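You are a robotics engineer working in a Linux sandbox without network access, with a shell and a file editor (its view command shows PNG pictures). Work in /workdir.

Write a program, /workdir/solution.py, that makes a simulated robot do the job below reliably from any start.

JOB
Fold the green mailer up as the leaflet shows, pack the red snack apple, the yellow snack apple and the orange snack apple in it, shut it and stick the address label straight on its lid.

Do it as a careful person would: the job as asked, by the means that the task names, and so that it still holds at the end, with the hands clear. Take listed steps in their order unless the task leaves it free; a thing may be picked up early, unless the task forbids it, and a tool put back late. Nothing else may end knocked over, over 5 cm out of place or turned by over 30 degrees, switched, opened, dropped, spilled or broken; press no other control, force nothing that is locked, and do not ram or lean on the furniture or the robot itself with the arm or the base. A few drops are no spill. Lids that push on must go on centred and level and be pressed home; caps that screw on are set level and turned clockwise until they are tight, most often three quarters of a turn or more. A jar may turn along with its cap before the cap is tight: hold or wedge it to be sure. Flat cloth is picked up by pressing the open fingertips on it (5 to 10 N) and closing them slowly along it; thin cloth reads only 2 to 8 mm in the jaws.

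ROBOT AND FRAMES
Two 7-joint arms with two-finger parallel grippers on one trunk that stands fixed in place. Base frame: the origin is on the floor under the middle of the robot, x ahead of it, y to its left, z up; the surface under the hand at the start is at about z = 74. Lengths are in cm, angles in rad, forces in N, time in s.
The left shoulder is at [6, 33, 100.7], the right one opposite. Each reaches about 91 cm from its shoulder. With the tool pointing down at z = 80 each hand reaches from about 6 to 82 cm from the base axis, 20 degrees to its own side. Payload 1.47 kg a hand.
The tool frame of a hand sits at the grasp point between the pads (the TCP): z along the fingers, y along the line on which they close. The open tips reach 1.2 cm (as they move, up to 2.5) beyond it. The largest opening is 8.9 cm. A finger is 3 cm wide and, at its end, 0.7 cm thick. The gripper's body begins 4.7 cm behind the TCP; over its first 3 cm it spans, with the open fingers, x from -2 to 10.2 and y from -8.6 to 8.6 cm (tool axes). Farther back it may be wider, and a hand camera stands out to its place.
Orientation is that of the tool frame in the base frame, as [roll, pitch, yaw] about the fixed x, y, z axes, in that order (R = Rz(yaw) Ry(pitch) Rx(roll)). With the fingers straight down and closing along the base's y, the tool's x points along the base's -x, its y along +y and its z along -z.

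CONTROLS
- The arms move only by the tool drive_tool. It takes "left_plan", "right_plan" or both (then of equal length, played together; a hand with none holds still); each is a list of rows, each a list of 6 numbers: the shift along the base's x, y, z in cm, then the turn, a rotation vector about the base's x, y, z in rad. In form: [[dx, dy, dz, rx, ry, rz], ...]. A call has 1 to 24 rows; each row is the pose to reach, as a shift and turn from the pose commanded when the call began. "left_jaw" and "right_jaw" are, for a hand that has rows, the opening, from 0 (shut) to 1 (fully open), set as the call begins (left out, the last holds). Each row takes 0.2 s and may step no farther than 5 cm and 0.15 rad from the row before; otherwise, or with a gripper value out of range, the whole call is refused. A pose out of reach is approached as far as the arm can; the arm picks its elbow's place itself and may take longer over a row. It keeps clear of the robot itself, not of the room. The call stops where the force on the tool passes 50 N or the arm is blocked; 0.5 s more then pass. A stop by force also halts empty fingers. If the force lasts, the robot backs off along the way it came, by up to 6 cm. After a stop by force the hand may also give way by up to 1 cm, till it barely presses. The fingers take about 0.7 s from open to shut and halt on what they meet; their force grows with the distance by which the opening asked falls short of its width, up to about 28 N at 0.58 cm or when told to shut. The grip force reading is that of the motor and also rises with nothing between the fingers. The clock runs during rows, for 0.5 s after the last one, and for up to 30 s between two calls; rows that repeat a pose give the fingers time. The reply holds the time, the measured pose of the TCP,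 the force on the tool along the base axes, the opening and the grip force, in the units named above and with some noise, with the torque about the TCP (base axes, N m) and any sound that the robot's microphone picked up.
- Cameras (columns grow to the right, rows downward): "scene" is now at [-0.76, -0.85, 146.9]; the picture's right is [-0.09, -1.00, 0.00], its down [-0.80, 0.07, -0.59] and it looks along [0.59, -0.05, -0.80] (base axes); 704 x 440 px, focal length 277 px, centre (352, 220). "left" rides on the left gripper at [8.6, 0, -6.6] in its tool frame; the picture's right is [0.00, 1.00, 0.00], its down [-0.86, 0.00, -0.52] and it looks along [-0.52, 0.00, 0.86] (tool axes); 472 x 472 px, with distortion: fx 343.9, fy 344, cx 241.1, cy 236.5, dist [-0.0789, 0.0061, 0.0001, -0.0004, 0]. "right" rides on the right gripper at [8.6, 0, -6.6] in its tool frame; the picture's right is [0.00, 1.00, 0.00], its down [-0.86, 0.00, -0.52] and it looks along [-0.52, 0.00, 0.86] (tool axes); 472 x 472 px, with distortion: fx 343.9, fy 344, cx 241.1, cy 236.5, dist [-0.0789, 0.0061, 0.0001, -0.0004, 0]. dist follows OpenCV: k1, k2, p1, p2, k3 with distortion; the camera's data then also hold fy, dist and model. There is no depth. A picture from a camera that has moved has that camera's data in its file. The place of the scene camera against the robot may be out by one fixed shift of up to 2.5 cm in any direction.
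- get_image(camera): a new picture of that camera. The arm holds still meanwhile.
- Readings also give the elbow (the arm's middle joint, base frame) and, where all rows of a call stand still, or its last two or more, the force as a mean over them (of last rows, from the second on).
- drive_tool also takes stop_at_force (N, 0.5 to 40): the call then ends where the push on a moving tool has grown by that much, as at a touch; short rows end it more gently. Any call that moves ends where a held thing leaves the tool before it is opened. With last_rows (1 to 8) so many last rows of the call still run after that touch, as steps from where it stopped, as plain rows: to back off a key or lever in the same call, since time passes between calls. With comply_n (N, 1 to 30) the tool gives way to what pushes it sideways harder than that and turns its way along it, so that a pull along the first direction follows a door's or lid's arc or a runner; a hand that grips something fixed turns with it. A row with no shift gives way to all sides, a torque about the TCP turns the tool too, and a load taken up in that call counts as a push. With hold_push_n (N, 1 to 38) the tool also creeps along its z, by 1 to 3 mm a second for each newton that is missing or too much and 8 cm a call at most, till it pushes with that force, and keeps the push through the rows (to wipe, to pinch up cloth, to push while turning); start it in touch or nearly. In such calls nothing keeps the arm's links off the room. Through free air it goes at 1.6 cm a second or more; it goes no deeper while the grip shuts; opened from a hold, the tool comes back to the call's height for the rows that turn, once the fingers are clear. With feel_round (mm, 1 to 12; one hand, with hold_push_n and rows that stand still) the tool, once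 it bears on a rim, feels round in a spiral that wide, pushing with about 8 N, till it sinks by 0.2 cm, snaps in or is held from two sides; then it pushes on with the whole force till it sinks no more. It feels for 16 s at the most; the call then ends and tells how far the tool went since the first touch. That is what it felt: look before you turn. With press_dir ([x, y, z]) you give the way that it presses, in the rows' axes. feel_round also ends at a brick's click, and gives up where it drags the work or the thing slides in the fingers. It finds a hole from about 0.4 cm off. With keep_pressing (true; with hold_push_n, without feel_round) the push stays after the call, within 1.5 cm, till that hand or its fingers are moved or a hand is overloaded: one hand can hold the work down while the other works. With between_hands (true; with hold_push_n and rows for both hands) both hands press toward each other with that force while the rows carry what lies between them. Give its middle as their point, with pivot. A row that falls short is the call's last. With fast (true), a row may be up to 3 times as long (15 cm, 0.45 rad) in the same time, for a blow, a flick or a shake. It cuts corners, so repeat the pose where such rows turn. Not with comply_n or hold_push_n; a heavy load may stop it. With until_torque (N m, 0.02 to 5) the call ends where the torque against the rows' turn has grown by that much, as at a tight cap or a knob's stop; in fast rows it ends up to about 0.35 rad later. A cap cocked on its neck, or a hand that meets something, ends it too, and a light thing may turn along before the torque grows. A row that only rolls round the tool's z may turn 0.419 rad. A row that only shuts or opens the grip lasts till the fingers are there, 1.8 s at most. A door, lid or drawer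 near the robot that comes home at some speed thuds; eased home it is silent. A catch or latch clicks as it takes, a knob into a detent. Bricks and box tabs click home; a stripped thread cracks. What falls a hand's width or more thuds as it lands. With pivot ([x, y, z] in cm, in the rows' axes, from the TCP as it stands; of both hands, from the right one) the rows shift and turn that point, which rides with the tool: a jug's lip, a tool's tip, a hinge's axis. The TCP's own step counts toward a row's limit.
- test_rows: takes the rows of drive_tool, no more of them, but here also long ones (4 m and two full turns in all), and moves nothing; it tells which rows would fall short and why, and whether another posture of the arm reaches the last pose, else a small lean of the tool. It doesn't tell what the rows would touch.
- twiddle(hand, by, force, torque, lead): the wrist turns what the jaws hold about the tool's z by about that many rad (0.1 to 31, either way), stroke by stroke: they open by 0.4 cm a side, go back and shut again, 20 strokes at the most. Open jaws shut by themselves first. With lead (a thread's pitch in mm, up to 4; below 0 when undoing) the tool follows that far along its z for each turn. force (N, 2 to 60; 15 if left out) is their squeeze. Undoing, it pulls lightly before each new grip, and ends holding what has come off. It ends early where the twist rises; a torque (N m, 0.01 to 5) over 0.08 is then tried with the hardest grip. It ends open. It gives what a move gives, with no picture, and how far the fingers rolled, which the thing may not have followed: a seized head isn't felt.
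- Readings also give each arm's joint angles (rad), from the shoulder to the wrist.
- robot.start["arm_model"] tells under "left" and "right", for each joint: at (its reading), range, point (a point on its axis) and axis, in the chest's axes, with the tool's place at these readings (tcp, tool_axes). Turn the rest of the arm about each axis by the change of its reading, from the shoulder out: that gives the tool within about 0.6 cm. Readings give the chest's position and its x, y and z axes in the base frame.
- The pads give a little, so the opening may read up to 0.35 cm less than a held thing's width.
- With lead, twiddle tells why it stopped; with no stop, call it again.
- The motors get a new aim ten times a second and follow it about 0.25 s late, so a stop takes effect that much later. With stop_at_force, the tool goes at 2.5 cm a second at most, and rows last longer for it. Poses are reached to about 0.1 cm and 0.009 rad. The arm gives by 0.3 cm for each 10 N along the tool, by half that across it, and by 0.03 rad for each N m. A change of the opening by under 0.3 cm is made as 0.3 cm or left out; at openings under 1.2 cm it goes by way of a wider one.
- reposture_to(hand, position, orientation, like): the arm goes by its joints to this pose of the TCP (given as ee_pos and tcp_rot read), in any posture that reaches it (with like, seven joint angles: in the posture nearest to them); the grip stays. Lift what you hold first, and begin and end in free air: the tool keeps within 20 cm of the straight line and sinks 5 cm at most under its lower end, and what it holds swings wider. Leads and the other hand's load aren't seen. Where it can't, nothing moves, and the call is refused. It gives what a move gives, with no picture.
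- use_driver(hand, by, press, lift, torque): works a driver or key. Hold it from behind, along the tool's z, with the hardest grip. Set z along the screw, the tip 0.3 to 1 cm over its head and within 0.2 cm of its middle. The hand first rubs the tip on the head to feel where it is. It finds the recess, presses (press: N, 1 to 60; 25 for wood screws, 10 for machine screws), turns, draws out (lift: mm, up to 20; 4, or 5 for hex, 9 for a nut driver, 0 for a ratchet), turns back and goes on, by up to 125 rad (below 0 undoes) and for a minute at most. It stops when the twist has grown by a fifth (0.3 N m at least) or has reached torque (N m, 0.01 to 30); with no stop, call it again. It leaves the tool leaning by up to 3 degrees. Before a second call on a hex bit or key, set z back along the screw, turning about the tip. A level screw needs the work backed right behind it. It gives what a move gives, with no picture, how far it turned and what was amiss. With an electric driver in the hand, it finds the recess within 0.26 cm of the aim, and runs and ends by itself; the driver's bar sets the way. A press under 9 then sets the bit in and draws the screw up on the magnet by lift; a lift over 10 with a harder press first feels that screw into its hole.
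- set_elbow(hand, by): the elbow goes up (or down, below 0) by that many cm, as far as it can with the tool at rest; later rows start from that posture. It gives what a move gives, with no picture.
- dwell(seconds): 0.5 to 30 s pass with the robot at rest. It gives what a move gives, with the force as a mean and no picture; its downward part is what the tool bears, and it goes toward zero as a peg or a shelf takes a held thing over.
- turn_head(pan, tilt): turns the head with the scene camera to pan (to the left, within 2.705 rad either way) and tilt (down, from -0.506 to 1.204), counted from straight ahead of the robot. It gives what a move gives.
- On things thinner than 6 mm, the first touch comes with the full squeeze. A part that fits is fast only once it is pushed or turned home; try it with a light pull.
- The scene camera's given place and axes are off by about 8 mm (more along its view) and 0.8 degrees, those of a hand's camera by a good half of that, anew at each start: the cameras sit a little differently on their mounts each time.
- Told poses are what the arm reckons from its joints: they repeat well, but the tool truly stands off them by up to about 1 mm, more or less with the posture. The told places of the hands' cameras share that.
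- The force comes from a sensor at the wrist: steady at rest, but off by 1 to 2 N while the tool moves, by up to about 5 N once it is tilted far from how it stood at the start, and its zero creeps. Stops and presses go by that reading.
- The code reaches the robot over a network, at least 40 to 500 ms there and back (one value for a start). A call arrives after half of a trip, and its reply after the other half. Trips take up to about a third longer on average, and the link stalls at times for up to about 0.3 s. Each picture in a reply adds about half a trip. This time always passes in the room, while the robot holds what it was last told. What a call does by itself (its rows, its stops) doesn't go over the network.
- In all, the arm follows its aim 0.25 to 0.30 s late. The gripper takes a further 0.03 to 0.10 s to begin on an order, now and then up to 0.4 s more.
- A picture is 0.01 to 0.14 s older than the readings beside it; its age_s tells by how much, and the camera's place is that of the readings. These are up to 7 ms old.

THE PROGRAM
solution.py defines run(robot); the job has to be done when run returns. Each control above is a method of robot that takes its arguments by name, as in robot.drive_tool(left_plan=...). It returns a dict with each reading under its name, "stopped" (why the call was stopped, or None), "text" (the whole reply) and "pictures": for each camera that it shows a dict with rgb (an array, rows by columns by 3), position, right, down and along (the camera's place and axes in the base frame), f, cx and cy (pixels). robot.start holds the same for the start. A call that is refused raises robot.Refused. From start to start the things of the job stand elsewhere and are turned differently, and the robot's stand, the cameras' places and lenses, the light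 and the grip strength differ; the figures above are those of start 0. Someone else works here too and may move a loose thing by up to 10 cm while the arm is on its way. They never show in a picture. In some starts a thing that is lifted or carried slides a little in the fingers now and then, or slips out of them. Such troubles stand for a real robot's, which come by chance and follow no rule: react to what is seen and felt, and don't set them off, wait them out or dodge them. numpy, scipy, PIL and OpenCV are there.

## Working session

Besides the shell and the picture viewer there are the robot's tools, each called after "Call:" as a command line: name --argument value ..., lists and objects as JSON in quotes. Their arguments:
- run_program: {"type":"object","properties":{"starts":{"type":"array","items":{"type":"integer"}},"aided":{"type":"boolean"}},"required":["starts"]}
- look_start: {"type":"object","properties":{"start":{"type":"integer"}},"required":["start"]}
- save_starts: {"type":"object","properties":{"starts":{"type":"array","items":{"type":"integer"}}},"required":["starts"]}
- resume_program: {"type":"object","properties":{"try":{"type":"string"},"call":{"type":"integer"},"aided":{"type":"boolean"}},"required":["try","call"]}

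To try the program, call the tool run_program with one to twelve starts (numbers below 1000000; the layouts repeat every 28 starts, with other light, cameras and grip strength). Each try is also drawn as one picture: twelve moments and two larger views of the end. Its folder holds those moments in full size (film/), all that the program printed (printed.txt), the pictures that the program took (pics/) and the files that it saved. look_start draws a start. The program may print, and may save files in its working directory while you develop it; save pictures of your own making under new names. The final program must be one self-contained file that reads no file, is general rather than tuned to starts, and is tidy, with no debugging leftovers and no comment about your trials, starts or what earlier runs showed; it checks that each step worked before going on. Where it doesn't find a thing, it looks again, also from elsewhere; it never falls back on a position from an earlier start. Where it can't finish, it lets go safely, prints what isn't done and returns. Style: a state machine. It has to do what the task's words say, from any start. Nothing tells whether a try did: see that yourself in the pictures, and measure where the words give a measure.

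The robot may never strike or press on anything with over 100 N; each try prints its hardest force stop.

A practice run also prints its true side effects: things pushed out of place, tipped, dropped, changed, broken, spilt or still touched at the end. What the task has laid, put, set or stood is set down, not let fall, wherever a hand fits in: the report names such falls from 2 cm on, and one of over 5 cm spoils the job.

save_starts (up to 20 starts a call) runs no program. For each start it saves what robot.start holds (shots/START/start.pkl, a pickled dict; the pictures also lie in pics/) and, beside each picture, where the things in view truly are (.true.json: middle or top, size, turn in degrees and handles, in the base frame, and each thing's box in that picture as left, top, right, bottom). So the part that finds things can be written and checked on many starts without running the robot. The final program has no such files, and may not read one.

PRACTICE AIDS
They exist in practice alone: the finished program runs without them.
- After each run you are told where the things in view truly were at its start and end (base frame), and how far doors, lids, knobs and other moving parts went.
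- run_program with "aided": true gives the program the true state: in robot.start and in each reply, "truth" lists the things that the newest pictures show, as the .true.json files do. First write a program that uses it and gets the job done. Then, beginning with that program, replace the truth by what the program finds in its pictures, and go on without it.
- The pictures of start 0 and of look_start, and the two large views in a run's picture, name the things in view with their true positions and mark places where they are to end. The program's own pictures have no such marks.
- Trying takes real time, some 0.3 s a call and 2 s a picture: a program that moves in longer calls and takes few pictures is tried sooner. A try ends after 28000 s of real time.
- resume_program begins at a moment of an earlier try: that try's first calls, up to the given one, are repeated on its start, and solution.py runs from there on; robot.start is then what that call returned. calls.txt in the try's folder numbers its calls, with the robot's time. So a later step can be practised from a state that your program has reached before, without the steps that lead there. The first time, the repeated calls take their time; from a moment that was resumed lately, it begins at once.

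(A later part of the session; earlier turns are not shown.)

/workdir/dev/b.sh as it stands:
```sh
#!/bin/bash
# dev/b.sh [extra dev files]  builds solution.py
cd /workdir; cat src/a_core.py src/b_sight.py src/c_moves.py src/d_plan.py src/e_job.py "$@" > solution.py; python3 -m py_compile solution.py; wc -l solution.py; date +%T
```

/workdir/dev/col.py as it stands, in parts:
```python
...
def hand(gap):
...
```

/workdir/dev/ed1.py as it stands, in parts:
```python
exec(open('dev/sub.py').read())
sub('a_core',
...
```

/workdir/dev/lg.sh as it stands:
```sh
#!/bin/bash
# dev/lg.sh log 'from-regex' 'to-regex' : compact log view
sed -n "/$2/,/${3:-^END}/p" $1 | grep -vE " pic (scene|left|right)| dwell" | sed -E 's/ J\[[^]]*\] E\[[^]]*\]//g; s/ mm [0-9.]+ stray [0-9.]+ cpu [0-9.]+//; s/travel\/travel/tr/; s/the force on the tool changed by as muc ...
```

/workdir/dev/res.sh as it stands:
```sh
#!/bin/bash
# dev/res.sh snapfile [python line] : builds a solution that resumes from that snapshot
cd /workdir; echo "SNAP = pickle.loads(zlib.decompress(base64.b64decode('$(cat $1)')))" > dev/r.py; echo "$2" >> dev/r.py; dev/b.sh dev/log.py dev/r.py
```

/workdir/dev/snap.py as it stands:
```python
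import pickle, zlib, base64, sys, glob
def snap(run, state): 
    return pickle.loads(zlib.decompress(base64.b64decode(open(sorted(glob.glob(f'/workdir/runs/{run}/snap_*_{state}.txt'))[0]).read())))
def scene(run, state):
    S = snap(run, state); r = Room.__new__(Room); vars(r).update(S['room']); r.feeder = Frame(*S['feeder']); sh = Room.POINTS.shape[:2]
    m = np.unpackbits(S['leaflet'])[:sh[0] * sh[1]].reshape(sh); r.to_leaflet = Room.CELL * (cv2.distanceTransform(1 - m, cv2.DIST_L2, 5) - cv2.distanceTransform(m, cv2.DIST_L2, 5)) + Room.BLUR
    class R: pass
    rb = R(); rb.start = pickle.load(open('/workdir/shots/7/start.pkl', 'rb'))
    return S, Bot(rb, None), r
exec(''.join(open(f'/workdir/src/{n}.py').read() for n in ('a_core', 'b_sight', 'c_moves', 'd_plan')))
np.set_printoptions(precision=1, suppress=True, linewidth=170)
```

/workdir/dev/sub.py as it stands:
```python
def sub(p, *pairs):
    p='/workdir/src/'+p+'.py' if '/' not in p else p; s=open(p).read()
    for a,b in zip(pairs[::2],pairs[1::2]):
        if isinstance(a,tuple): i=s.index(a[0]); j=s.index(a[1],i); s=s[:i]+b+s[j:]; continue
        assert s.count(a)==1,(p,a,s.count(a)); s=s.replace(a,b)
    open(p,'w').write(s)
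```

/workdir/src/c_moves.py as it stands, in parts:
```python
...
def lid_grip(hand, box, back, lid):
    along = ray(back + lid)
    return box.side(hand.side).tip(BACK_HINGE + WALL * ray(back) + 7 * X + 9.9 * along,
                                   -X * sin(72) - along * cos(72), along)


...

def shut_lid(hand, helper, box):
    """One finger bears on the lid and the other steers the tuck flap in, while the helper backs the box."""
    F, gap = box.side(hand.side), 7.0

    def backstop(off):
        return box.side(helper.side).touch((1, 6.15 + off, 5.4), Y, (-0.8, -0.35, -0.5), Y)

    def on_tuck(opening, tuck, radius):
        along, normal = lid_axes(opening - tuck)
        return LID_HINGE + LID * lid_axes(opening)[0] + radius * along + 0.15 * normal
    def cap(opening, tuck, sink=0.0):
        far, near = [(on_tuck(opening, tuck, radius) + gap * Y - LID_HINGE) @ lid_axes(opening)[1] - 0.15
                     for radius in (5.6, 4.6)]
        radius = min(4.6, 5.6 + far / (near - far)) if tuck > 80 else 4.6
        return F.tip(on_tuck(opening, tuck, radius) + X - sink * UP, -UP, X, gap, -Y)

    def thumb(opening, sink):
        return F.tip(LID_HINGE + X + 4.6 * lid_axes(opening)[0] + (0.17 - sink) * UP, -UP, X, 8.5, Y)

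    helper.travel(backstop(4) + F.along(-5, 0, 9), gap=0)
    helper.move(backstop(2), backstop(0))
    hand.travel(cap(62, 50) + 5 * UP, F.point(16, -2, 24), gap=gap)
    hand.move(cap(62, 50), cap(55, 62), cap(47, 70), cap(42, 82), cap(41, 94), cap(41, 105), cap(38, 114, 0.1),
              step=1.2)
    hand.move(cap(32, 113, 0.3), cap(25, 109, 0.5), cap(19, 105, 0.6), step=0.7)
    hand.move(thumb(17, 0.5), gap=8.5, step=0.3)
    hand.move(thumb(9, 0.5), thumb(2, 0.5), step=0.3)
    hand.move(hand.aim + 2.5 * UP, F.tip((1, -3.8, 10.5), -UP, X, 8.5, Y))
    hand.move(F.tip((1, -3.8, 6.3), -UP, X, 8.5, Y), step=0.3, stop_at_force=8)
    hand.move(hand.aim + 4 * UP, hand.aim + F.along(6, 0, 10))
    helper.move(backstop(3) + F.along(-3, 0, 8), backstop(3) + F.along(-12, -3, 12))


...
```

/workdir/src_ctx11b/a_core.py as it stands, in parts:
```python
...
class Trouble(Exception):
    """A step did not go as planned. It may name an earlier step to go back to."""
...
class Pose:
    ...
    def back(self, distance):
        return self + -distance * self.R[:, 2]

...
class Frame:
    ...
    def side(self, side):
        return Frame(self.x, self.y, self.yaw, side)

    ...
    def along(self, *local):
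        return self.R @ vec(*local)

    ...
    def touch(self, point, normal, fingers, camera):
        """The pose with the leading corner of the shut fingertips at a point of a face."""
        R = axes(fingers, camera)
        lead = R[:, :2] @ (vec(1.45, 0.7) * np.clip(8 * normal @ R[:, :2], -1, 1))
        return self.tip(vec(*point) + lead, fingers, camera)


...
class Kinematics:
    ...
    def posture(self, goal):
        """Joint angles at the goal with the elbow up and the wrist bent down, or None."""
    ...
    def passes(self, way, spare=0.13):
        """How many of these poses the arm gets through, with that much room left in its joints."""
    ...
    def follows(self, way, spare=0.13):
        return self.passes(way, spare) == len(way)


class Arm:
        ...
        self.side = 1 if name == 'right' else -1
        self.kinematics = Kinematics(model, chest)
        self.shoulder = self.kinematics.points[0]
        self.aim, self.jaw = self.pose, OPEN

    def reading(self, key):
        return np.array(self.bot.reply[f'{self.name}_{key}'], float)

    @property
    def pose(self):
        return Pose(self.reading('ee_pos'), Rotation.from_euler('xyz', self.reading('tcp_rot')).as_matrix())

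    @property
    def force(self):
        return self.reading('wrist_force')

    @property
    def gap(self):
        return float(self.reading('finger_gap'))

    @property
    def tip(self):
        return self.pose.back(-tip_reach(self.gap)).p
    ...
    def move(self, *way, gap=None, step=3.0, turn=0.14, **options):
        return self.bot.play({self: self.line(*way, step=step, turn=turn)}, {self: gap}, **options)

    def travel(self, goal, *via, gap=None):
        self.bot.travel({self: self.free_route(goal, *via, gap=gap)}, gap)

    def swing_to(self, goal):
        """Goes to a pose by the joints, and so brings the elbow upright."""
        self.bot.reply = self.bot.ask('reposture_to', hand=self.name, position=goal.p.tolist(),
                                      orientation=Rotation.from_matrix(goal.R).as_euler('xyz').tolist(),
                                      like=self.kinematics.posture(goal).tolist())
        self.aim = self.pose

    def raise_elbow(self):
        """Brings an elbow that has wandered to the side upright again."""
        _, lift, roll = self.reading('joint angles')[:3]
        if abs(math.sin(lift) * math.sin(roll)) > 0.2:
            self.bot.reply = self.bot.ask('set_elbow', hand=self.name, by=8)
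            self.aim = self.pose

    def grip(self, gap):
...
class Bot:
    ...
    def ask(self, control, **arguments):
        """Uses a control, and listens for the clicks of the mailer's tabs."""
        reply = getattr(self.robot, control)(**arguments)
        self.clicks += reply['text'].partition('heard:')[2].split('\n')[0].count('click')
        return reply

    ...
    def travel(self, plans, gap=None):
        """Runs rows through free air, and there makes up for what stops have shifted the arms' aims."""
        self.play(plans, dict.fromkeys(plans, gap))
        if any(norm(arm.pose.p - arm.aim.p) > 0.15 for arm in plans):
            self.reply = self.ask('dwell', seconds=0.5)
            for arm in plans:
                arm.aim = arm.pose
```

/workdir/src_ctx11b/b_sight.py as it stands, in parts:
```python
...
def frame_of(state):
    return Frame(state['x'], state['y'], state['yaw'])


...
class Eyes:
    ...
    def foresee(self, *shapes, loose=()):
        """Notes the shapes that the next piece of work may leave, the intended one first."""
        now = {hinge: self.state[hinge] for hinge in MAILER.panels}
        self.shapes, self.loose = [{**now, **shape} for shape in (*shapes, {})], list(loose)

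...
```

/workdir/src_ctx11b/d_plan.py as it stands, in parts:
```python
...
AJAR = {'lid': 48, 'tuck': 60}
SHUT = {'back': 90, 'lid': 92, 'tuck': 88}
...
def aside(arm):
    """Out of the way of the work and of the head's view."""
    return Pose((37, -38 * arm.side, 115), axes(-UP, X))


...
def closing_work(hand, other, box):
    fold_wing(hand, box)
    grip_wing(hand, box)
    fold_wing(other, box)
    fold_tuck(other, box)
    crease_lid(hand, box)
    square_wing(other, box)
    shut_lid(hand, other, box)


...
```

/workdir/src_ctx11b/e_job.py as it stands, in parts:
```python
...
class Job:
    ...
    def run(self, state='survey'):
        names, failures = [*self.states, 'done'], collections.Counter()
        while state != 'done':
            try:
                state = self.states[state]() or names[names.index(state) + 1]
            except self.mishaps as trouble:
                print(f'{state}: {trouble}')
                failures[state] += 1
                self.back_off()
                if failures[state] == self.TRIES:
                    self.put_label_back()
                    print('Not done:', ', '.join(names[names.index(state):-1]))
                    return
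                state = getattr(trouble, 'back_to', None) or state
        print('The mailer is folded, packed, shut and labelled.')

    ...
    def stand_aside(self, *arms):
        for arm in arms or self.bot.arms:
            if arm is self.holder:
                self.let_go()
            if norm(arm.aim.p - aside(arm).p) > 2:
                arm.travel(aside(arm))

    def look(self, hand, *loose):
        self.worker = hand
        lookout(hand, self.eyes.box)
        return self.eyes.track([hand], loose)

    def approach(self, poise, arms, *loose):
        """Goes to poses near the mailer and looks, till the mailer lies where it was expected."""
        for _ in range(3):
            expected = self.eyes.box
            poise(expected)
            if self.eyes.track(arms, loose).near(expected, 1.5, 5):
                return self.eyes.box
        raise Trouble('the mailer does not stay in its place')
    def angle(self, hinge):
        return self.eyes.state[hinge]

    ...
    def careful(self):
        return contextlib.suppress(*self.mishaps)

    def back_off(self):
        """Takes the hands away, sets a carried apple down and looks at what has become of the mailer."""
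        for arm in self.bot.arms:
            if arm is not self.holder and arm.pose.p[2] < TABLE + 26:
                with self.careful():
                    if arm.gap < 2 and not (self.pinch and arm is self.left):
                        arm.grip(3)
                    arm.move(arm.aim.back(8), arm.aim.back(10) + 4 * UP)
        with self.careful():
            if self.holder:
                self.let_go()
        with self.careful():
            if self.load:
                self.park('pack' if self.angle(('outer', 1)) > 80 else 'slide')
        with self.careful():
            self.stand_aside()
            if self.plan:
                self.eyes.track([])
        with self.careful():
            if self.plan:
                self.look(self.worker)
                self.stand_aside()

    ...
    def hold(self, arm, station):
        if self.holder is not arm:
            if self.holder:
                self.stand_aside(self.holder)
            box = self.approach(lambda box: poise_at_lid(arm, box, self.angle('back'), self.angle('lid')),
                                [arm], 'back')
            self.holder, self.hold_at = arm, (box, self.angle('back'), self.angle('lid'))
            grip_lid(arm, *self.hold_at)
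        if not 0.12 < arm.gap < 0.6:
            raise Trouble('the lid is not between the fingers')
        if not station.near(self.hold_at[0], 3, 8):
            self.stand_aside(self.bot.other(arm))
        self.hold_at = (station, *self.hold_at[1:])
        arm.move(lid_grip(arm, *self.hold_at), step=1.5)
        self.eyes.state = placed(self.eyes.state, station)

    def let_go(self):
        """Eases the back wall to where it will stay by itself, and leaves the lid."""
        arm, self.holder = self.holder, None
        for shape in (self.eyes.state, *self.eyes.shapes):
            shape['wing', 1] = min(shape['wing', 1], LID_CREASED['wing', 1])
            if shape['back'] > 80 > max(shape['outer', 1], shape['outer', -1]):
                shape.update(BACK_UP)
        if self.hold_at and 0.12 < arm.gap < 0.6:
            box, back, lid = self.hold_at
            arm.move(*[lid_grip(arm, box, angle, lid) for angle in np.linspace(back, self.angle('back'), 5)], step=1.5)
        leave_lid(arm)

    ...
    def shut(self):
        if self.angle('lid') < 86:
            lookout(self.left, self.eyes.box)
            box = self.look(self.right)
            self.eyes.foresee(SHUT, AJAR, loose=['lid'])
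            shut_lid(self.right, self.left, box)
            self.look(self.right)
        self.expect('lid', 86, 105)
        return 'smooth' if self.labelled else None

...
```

```bash
cd /workdir; cat > /tmp/ed.py <<'E'
exec(open('dev/sub.py').read())
sub('a_core', '''    @property
    def links(self):''', '''    @property
    def twisted(self):
        """Whether the shoulder has turned over, which sends the elbow far to one side on a long reach."""
        return abs(self.reading('joint angles')[2]) > 1.7

    @property
    def links(self):''',
'''                                      like=self.kinematics.posture(goal).tolist())
        self.aim = self.pose
''', '''                                      like=self.kinematics.posture(goal).tolist())
        for arm in self.bot.arms:
            arm.aim = arm.pose
''',
'''            self.bot.reply = self.bot.ask('set_elbow', hand=self.name, by=8)
            self.aim = self.pose
''', '''            self.bot.reply = self.bot.ask('set_elbow', hand=self.name, by=by)
            self.aim = self.pose
''', 'def raise_elbow(self):', 'def raise_elbow(self, by=8):')
sub('e_job', '''            try:
                state = self.states[state]() or''', '''            try:
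                for arm in self.bot.arms:
                    if arm.twisted and arm is not self.holder:
                        self.stand_aside(arm)
                state = self.states[state]() or''',
'''                arm.travel(aside(arm))

''', '''                arm.travel(aside(arm))
            if arm.twisted:
                self.untwist(arm)

    def untwist(self, arm):
        """Turns the shoulder back at a pose where the upper arm stands upright."""
        upright = aside(arm) + 15 * X
        arm.move(upright)
        with self.careful():
            arm.raise_elbow(20)
            arm.swing_to(upright)
        arm.move(aside(arm))

''',
'''        self.hold_at = (station, *self.hold_at[1:])
        arm.move(lid_grip(arm, *self.hold_at), step=1.5)
''', '''        arm.move(lid_grip(arm, station, *self.hold_at[1:]), step=1.5)
        self.hold_at = (station, *self.hold_at[1:])
''',
'''            arm.move(*[lid_grip(arm, box, angle, lid) for angle in np.linspace(back, self.angle('back'), 5)], step=1.5)
''', '''            angles = np.linspace(back, self.angle('back'), 5)
            with self.careful():
                arm.move(*[lid_grip(arm, box, angle, lid) for angle in angles], step=1.5)
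''')
sub('c_moves', '''    def backstop(off):
        return box.side(helper.side).touch((1, 6.15 + off, 5.4), Y, (-0.8, -0.35, -0.5), Y)
''', '''    def backstop(off, lean):
        return box.side(helper.side).touch((1, 6.15 + off, 5.4), Y, (-0.8, -lean, -0.5), Y)
''', '''    helper.travel(backstop(4) + F.along(-5, 0, 9), gap=0)
    helper.move(backstop(2), backstop(0))
''', '''    ways = [[backstop(2.5, lean) + F.along(-5, 0, 9), backstop(1.5, lean), backstop(0, lean)]
            for lean in (0.35, 0.27, 0.2, 0.14)]
    way = next((way for way in ways if helper.kinematics.follows(way, 0.05)), ways[0])
    helper.travel(way[0], gap=0)
    helper.move(*way[1:])
''', '''    helper.move(backstop(3) + F.along(-3, 0, 8), backstop(3) + F.along(-12, -3, 12))
''', '''    helper.move(way[1], way[0], way[0] + F.along(-7, -3, 3))
''')
E
python3 /tmp/ed.py; cat > dev/t22.py <<'E'
exec(open('dev/snap.py').read())
for run in ('053_start47','053_start42'):
  for f in sorted(glob.glob(f'/workdir/runs/{run}/snap_*_shut.txt'))[:2]:
    S=pickle.loads(zlib.decompress(base64.b64decode(open(f).read()))); _,bot,room=scene(run,'shut')
    box=frame_of(S['eyes']); print(f[-28:],box.x,box.y,box.yaw); F=box.side(1)
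    def backstop(off, lean): return box.side(-1).touch((1, 6.15 + off, 5.4), Y, (-0.8, -lean, -0.5), Y)
    for lean in (0.35,.27,.2,.14):
        way=[backstop(2.5, lean) + F.along(-5, 0, 9), backstop(1.5, lean), backstop(0, lean)]
        print(lean, bot.left.kinematics.passes(way,0.05), [None if (q:=bot.left.kinematics.posture(p)) is None else q[3].round(2) for p in way])
E
python3 dev/t22.py; W=170 dev/lg.sh runs/053_start47/log.txt 'JOLT shut' 'TROUBLE' ;  W=170 dev/lg.sh runs/053_start42/log.txt '== shut' '== peel' | head -50
```

```text
53_start47/snap_513_shut.txt 48.68817023971544 -7.937124712659435 -100.91585711581152
0.35 3 [np.float64(0.94), np.float64(0.96), np.float64(1.09)]
0.27 3 [np.float64(1.13), np.float64(1.14), np.float64(1.25)]
0.2 3 [np.float64(1.27), np.float64(1.28), np.float64(1.37)]
0.14 3 [np.float64(1.38), np.float64(1.38), np.float64(1.47)]
53_start47/snap_534_shut.txt 50.359496347668276 -0.6698342867502423 -103.07695965185454
0.35 3 [np.float64(0.76), np.float64(0.89), np.float64(1.04)]
0.27 3 [np.float64(1.0), np.float64(1.1), np.float64(1.21)]
0.2 3 [np.float64(1.16), np.float64(1.24), np.float64(1.34)]
0.14 3 [np.float64(1.28), np.float64(1.35), np.float64(1.44)]
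53_start42/snap_438_shut.txt 45.962971810652675 -17.892100910353513 -102.63885311400314
0.35 1 [np.float64(0.76), np.float64(0.68), np.float64(0.88)]
0.27 3 [np.float64(1.0), np.float64(0.95), np.float64(1.08)]
0.2 3 [np.float64(1.16), np.float64(1.11), np.float64(1.22)]
0.14 3 [np.float64(1.28), np.float64(1.23), np.float64(1.32)]
53_start42/snap_454_shut.txt 45.935412758529 -17.89141404954124 -102.50822526271303
0.35 1 [np.float64(0.77), np.float64(0.69), np.float64(0.89)]
0.27 3 [np.float64(1.01), np.float64(0.96), np.float64(1.09)]
0.2 3 [np.float64(1.17), np.float64(1.12), np.float64(1.23)]
0.14 3 [np.float64(1.28), np.float64(1.24), np.float64(1.33)]
JOLT shut
 514 921s stand_aside/tr L [-42.79 -20.16 38.48] F[0 0 0] g0.0
 515 924s stand_aside/tr R [31.81 -5.73 38.61] F[0 0 0] g0.0
 516 930s f/tr R [14.03 0.53 10.01] F[0 0 1] g0.0
 517 935s f R [14.02 0.5 9.98] F[0 0 1] g0.0
 518 941s stand_aside/tr R [30.79 -5.43 37.13] F[0 0 0] g0.0
 519 942s stand_aside/tr R [31.8 -5.74 38.58] F[0 0 0] g0.0
JOLTED
 520 945s lookout/tr L [-18.01 -3.01 17.02] F[0 0 0] g0.0
 521 948s lookout/tr R [18.08 -3. 17. ] F[0 0 0] g0.0
SEE 523 (50.71,-0.69,-104.3) err [0.06 -0.2 0.1 ] 0.3 tilt 0 | front=89/90 back=88/91 lid=31/26 tuck=54/56 Router=90/90 Rtop=85/90 Rinner=95 RfrontE=92 RbackE=95 Rwing=95
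TROUBLE shut the left arm cannot reach [65. 4. 89.]
== shut call 438 t=807 apples []
 439 812s lookout/tr L [-15.04 -4.82 20.49] F[0 -1 0] g0.0
 440 815s lookout/tr L [-18.02 -2.96 16.99] F[0 0 0] g0.0
 441 816s lookout/tr R [18.05 -2.95 17.02] F[1 -1 0] g0.0
SEE 443 (46.01,-17.91,-102.9) err [-0.18 -0.16 0.1 ] 0.9 tilt 0 | front=89/90 back=88 lid=30/26 tuck=55/56 Router=90/90 Rtop=85/89 Rinner=95/91 RfrontE=92 RbackE=95 Rwing
TROUBLE shut the left arm cannot reach [60. -13. 89.]
 444 818s back_off/grip L [-18.01 -3.07 16.95] F[0 0 -1] g3.01
 445 819s back_off L [-18.01 -3.13 30.87] F[0 0 -1] g3.01
 446 820s back_off/grip R [18.05 -2.92 17. ] F[1 -1 0] g3.01
 447 822s back_off R [18.05 -2.96 31. ] F[1 -1 -1] g3.01
 448 825s stand_aside/tr L [-52.46 -21.24 38.5 ] F[0 0 -1] g3.01
 449 828s stand_aside/tr R [21.65 -4.24 38.52] F[0 -1 0] g3.01
SEE 450 (46.04,-17.92,-102.5) err [-0.18 -0.19 0.1 ] 0.5 tilt 0 | front=89/90 back=88/91 lid=30/26 tuck=55/56 Router=90/90 Rtop=85/89 Rinner=95/91 RfrontE=92 RbackE=95 Rw
 451 832s lookout/tr R [18.06 -2.95 16.98] F[0 -1 0] g0.0
SEE 453 (45.94,-17.89,-102.5) err [-0.18 -0.08 0.1 ] 0.5 tilt 0 | front=89/90 back=88/91 lid=29/26 tuck=55/56 Router=90/90 Rtop=85/89 Rinner=95/91 RfrontE=92 RbackE=95 Rw
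 454 836s stand_aside/tr R [21.67 -4.35 38.62] F[0 -1 0] g0.0
== shut call 454 t=836 apples []
 455 839s lookout/tr L [-17.93 -3.04 16.96] F[1 0 0] g0.0
 456 842s lookout/tr R [18.06 -2.92 16.98] F[1 -1 0] g0.0
SEE 458 (45.96,-17.89,-102.6) err [-0.17 -0.09 0.1 ] 0.6 tilt 0 | front=89/90 back=88 lid=29/26 tuck=55/56 Router=90/90 Rtop=85/89 Rinner=95/91 RfrontE=92 RbackE=95 Rwing
 459 847s shut_lid/tr L [-5.51 11.39 14.11] F[1 1 0] g0.0
 460 849s shut/shut_lid L [-0.54 7.54 5.09] F[0 1 0] g0.0
 461 851s shut_lid/tr R [1.24 -0.47 23.26] F[1 -1 0] g7.01
 463 856s shut/shut_lid R [1. -0.82 9.77] F[1 -3 2] g7.07
 464 857s shut/shut_lid R [1. -1.27 8.74] F[4 0 10] g7.35
 465 859s shut/shut_lid R [0.95 -2.42 8.4 ] F[2 1 4] g8.59
 466 861s shut/shut_lid R [0.97 -2.65 7.16] F[2 0 4] g8.59
 467 863s shut/shut_lid R [0.84 -8. 10.47] F[1 -1 -1] g8.49
 468 866s shut/shut_lid R [0.84 -7.78 6.71] F[3 1 6] g8.65
 469 868s shut/shut_lid R [6.87 -7.93 16.36] F[0 -1 0] g8.49
 470 870s shut/shut_lid L [-12.53 7.44 17.19] F[1 1 0] g0.0
 471 872s lookout/tr R [17.89 -2.97 16.98] F[1 -1 -1] g0.0
SEE 473 (45.95,-17.87,-102.4) err [-0.18 0.02 0.1 ] 0.4 tilt 0 | front=89/89 back=90/91 lid=94/91 tuck=88/88 Router=90/90 Rtop=85/89 Rinner=95/91 RfrontE=92 RbackE=95 Rwi
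== peel call 473 t=872 apples []
```

```bash
cd /workdir; cat > /tmp/ed.py <<'E'
exec(open('dev/sub.py').read())
sub('c_moves', '''def shut_lid(hand, helper, box):
''', '''def backstop(helper, box, lean=0.35):
    """The helper's way to the box's back. With less lean it reaches farther."""
    F = box.side(helper.side)
    touch = F.touch((1, 6.15, 5.4), Y, (-0.8, -lean, -0.5), Y)
    return [touch + F.along(*off) for off in ((5, 2.5, 9), (0, 2, 0), (0, 0, 0))]


def shut_lid(hand, helper, box, backing):
''', '''    def backstop(off, lean):
        return box.side(helper.side).touch((1, 6.15 + off, 5.4), Y, (-0.8, -lean, -0.5), Y)

''', '', ('    ways = [[backstop(2.5', '    hand.travel(cap(62'), '''    helper.travel(backing[0], gap=0)
    helper.move(*backing[1:])
''', '''    helper.move(way[1], way[0], way[0] + F.along(-7, -3, 3))
''', '''    helper.move(backing[1], backing[0], backing[0] + F.along(-7, -3, 3))
''')
sub('d_plan', '    shut_lid(hand, other, box)', '    shut_lid(hand, other, box, backstop(other, box))')
sub('e_job', '''            self.eyes.foresee(SHUT, AJAR, loose=['lid'])
            shut_lid(self.right, self.left, box)
''', '''            ways = (backstop(self.left, box, lean) for lean in (0.35, 0.27, 0.2, 0.14))
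            backing = next((way for way in ways if self.left.kinematics.follows(way, 0.05)), None)
            if not backing:
                raise Trouble('the back of the box is out of reach')
            self.eyes.foresee(SHUT, AJAR, loose=['lid'])
            shut_lid(self.right, self.left, box, backing)
''')
E
python3 /tmp/ed.py
dev/res.sh runs/053_start74/snap_077_slide.txt "STOP_AT=('back wall',)"
```

```text
2474 solution.py
20:06:06
```

Call:
resume_program --try "053_start74" --call 77 --aided true

```text
start 74: the program ran to its end; ended at 416 s after 135 calls; force stops 3, the hardest at 50 N; side effects: none; picture: runs/054_start74/film.png
truly, at the start (base frame, cm): green mailer middle [70.0, -12.4, 74.1], turned 82.0 degrees; snack apple middle [37.7, -45.4, 76.5], turned 63.0 degrees; green mailer inside top [69.6, -12.4, 74.3], turned 82.0 degrees; snack apple middle [54.8, -51.9, 76.6], turned -42.0 degrees; snack apple middle [52.5, -40.2, 76.6], turned 176.0 degrees; address label middle [41.8, 11.5, 81.5], turned -102.0 degrees; label feeder middle [45.0, 10.8, 77.7], turned -102.0 degrees; green mailer right lid wing middle [53.3, 1.9, 74.1], turned to 0.0 degrees (shut 90.0, open 0.0); green mailer tuck flap middle [42.9, -8.5, 74.1], turned to -0.0 degrees (shut 90.0, open 0.0); green mailer lid middle [51.7, -9.8, 74.1], turned to -0.0 degrees (shut 90.0, open 0.0); green mailer right back ear middle [62.7, 1.4, 74.1], turned to 0.0 degrees (shut 90.0, open 0.0); green mailer back wall middle [60.8, -11.1, 74.1], turned to -0.0 degrees (shut 90.0, open 0.0); green mailer right outer wall middle [72.0, 1.2, 74.1], turned to -0.0 degrees (shut 90.0, open 0.0); green mailer right wall top middle [72.5, 5.0, 74.1],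 turned to 0.0 degrees (shut 90.0, open 0.0); green mailer left lid wing middle [50.0, -21.4, 74.1], turned to 0.0 degrees (shut 90.0, open 0.0); green mailer right inner wall middle [73.1, 8.7, 74.1], turned to 0.0 degrees (shut 90.0, open 0.0)
truly, at the end (base frame, cm): green mailer middle [40.1, -22.2, 74.2], turned -90.0 degrees; snack apple middle [38.9, -57.4, 76.5], turned 47.0 degrees; green mailer inside top [40.5, -22.2, 74.3], turned -90.0 degrees; snack apple middle [55.0, -57.2, 76.6], turned -47.0 degrees; snack apple middle [47.1, -59.5, 76.6], turned 92.0 degrees; address label middle [41.8, 11.5, 81.5], turned -102.0 degrees; green mailer right back ear middle [49.4, -34.8, 74.2], turned to 0.0 degrees (shut 90.0, open 0.0); green mailer left back ear middle [49.2, -9.5, 74.2], turned to 0.0 degrees (shut 90.0, open 0.0); green mailer left lid wing middle [58.6, -10.3, 74.2], turned to 0.0 degrees (shut 90.0, open 0.0); green mailer right lid wing middle [58.7, -33.9, 74.2], turned to 0.0 degrees (shut 90.0, open 0.0); green mailer right outer wall middle [40.2, -36.0, 74.2], turned to 0.0 degrees (shut 90.0, open 0.0); green mailer left outer wall middle [40.0, -8.4, 74.2], turned to 0.0 degrees (shut 90.0, open 0.0); green mailer right wall top middle [40.2, -39.8, 74.2], turned to -0.1 degrees (shut 90.0, open 0.0); green mailer left wall top middle [40.0, -4.6, 74.2], turned to 0.0 degrees (shut 90.0, open 0.0); green mailer left inner wall middle [40.0, -0.9, 74.2], turned to 0.0 degrees (shut 90.0, open 0.0); green mailer right inner wall middle [40.2, -43.5, 74.2], turned to 0.0 degrees (shut 90.0, open 0.0)
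truly, parts that move: green mailer right lid wing turns from 90 (shut) to 0 (open) degrees: 0 at the start, -0.1 to 0 on the way, 0 at the end; green mailer tuck flap turns from 90 (shut) to 0 (open) degrees: -0 at the start, -0 to -0 on the way, 0 at the end; green mailer lid turns from 90 (shut) to 0 (open) degrees: -0 at the start, -0 to 0.2 on the way, 0 at the end; green mailer right back ear turns from 90 (shut) to 0 (open) degrees: 0 at the start, -0.1 to 0 on the way, 0 at the end; green mailer back wall turns from 90 (shut) to 0 (open) degrees: -0 at the start, -0.2 to -0 on the way, -0 at the end; green mailer right outer wall turns from 90 (shut) to 0 (open) degrees: -0 at the start, -0.2 to -0 on the way, 0 at the end; green mailer right wall top turns from 90 (shut) to 0 (open) degrees: 0 at the start, -0.4 to 0 on the way, -0.1 at the end; green mailer left lid wing turns from 90 (shut) to 0 (open) degrees: 0 at the start, -0.1 to 0.1 on the way, 0 at the end
slide: stopped in row 5 (right hand): the force on the tool passed its limit at 50 N (the readings are from after the stop); the commanded pose is now the measured one
slide: stopped in row 7 (right hand): the force on the tool passed its limit at 50 N (the readings are from after the stop); the commanded pose is now the measured one
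slide: stopped in row 7 (right hand): the force on the tool passed its limit at 50 N (the readings are from after the stop); the commanded pose is now the measured one
The mailer is folded, packed, shut and labelled.
```

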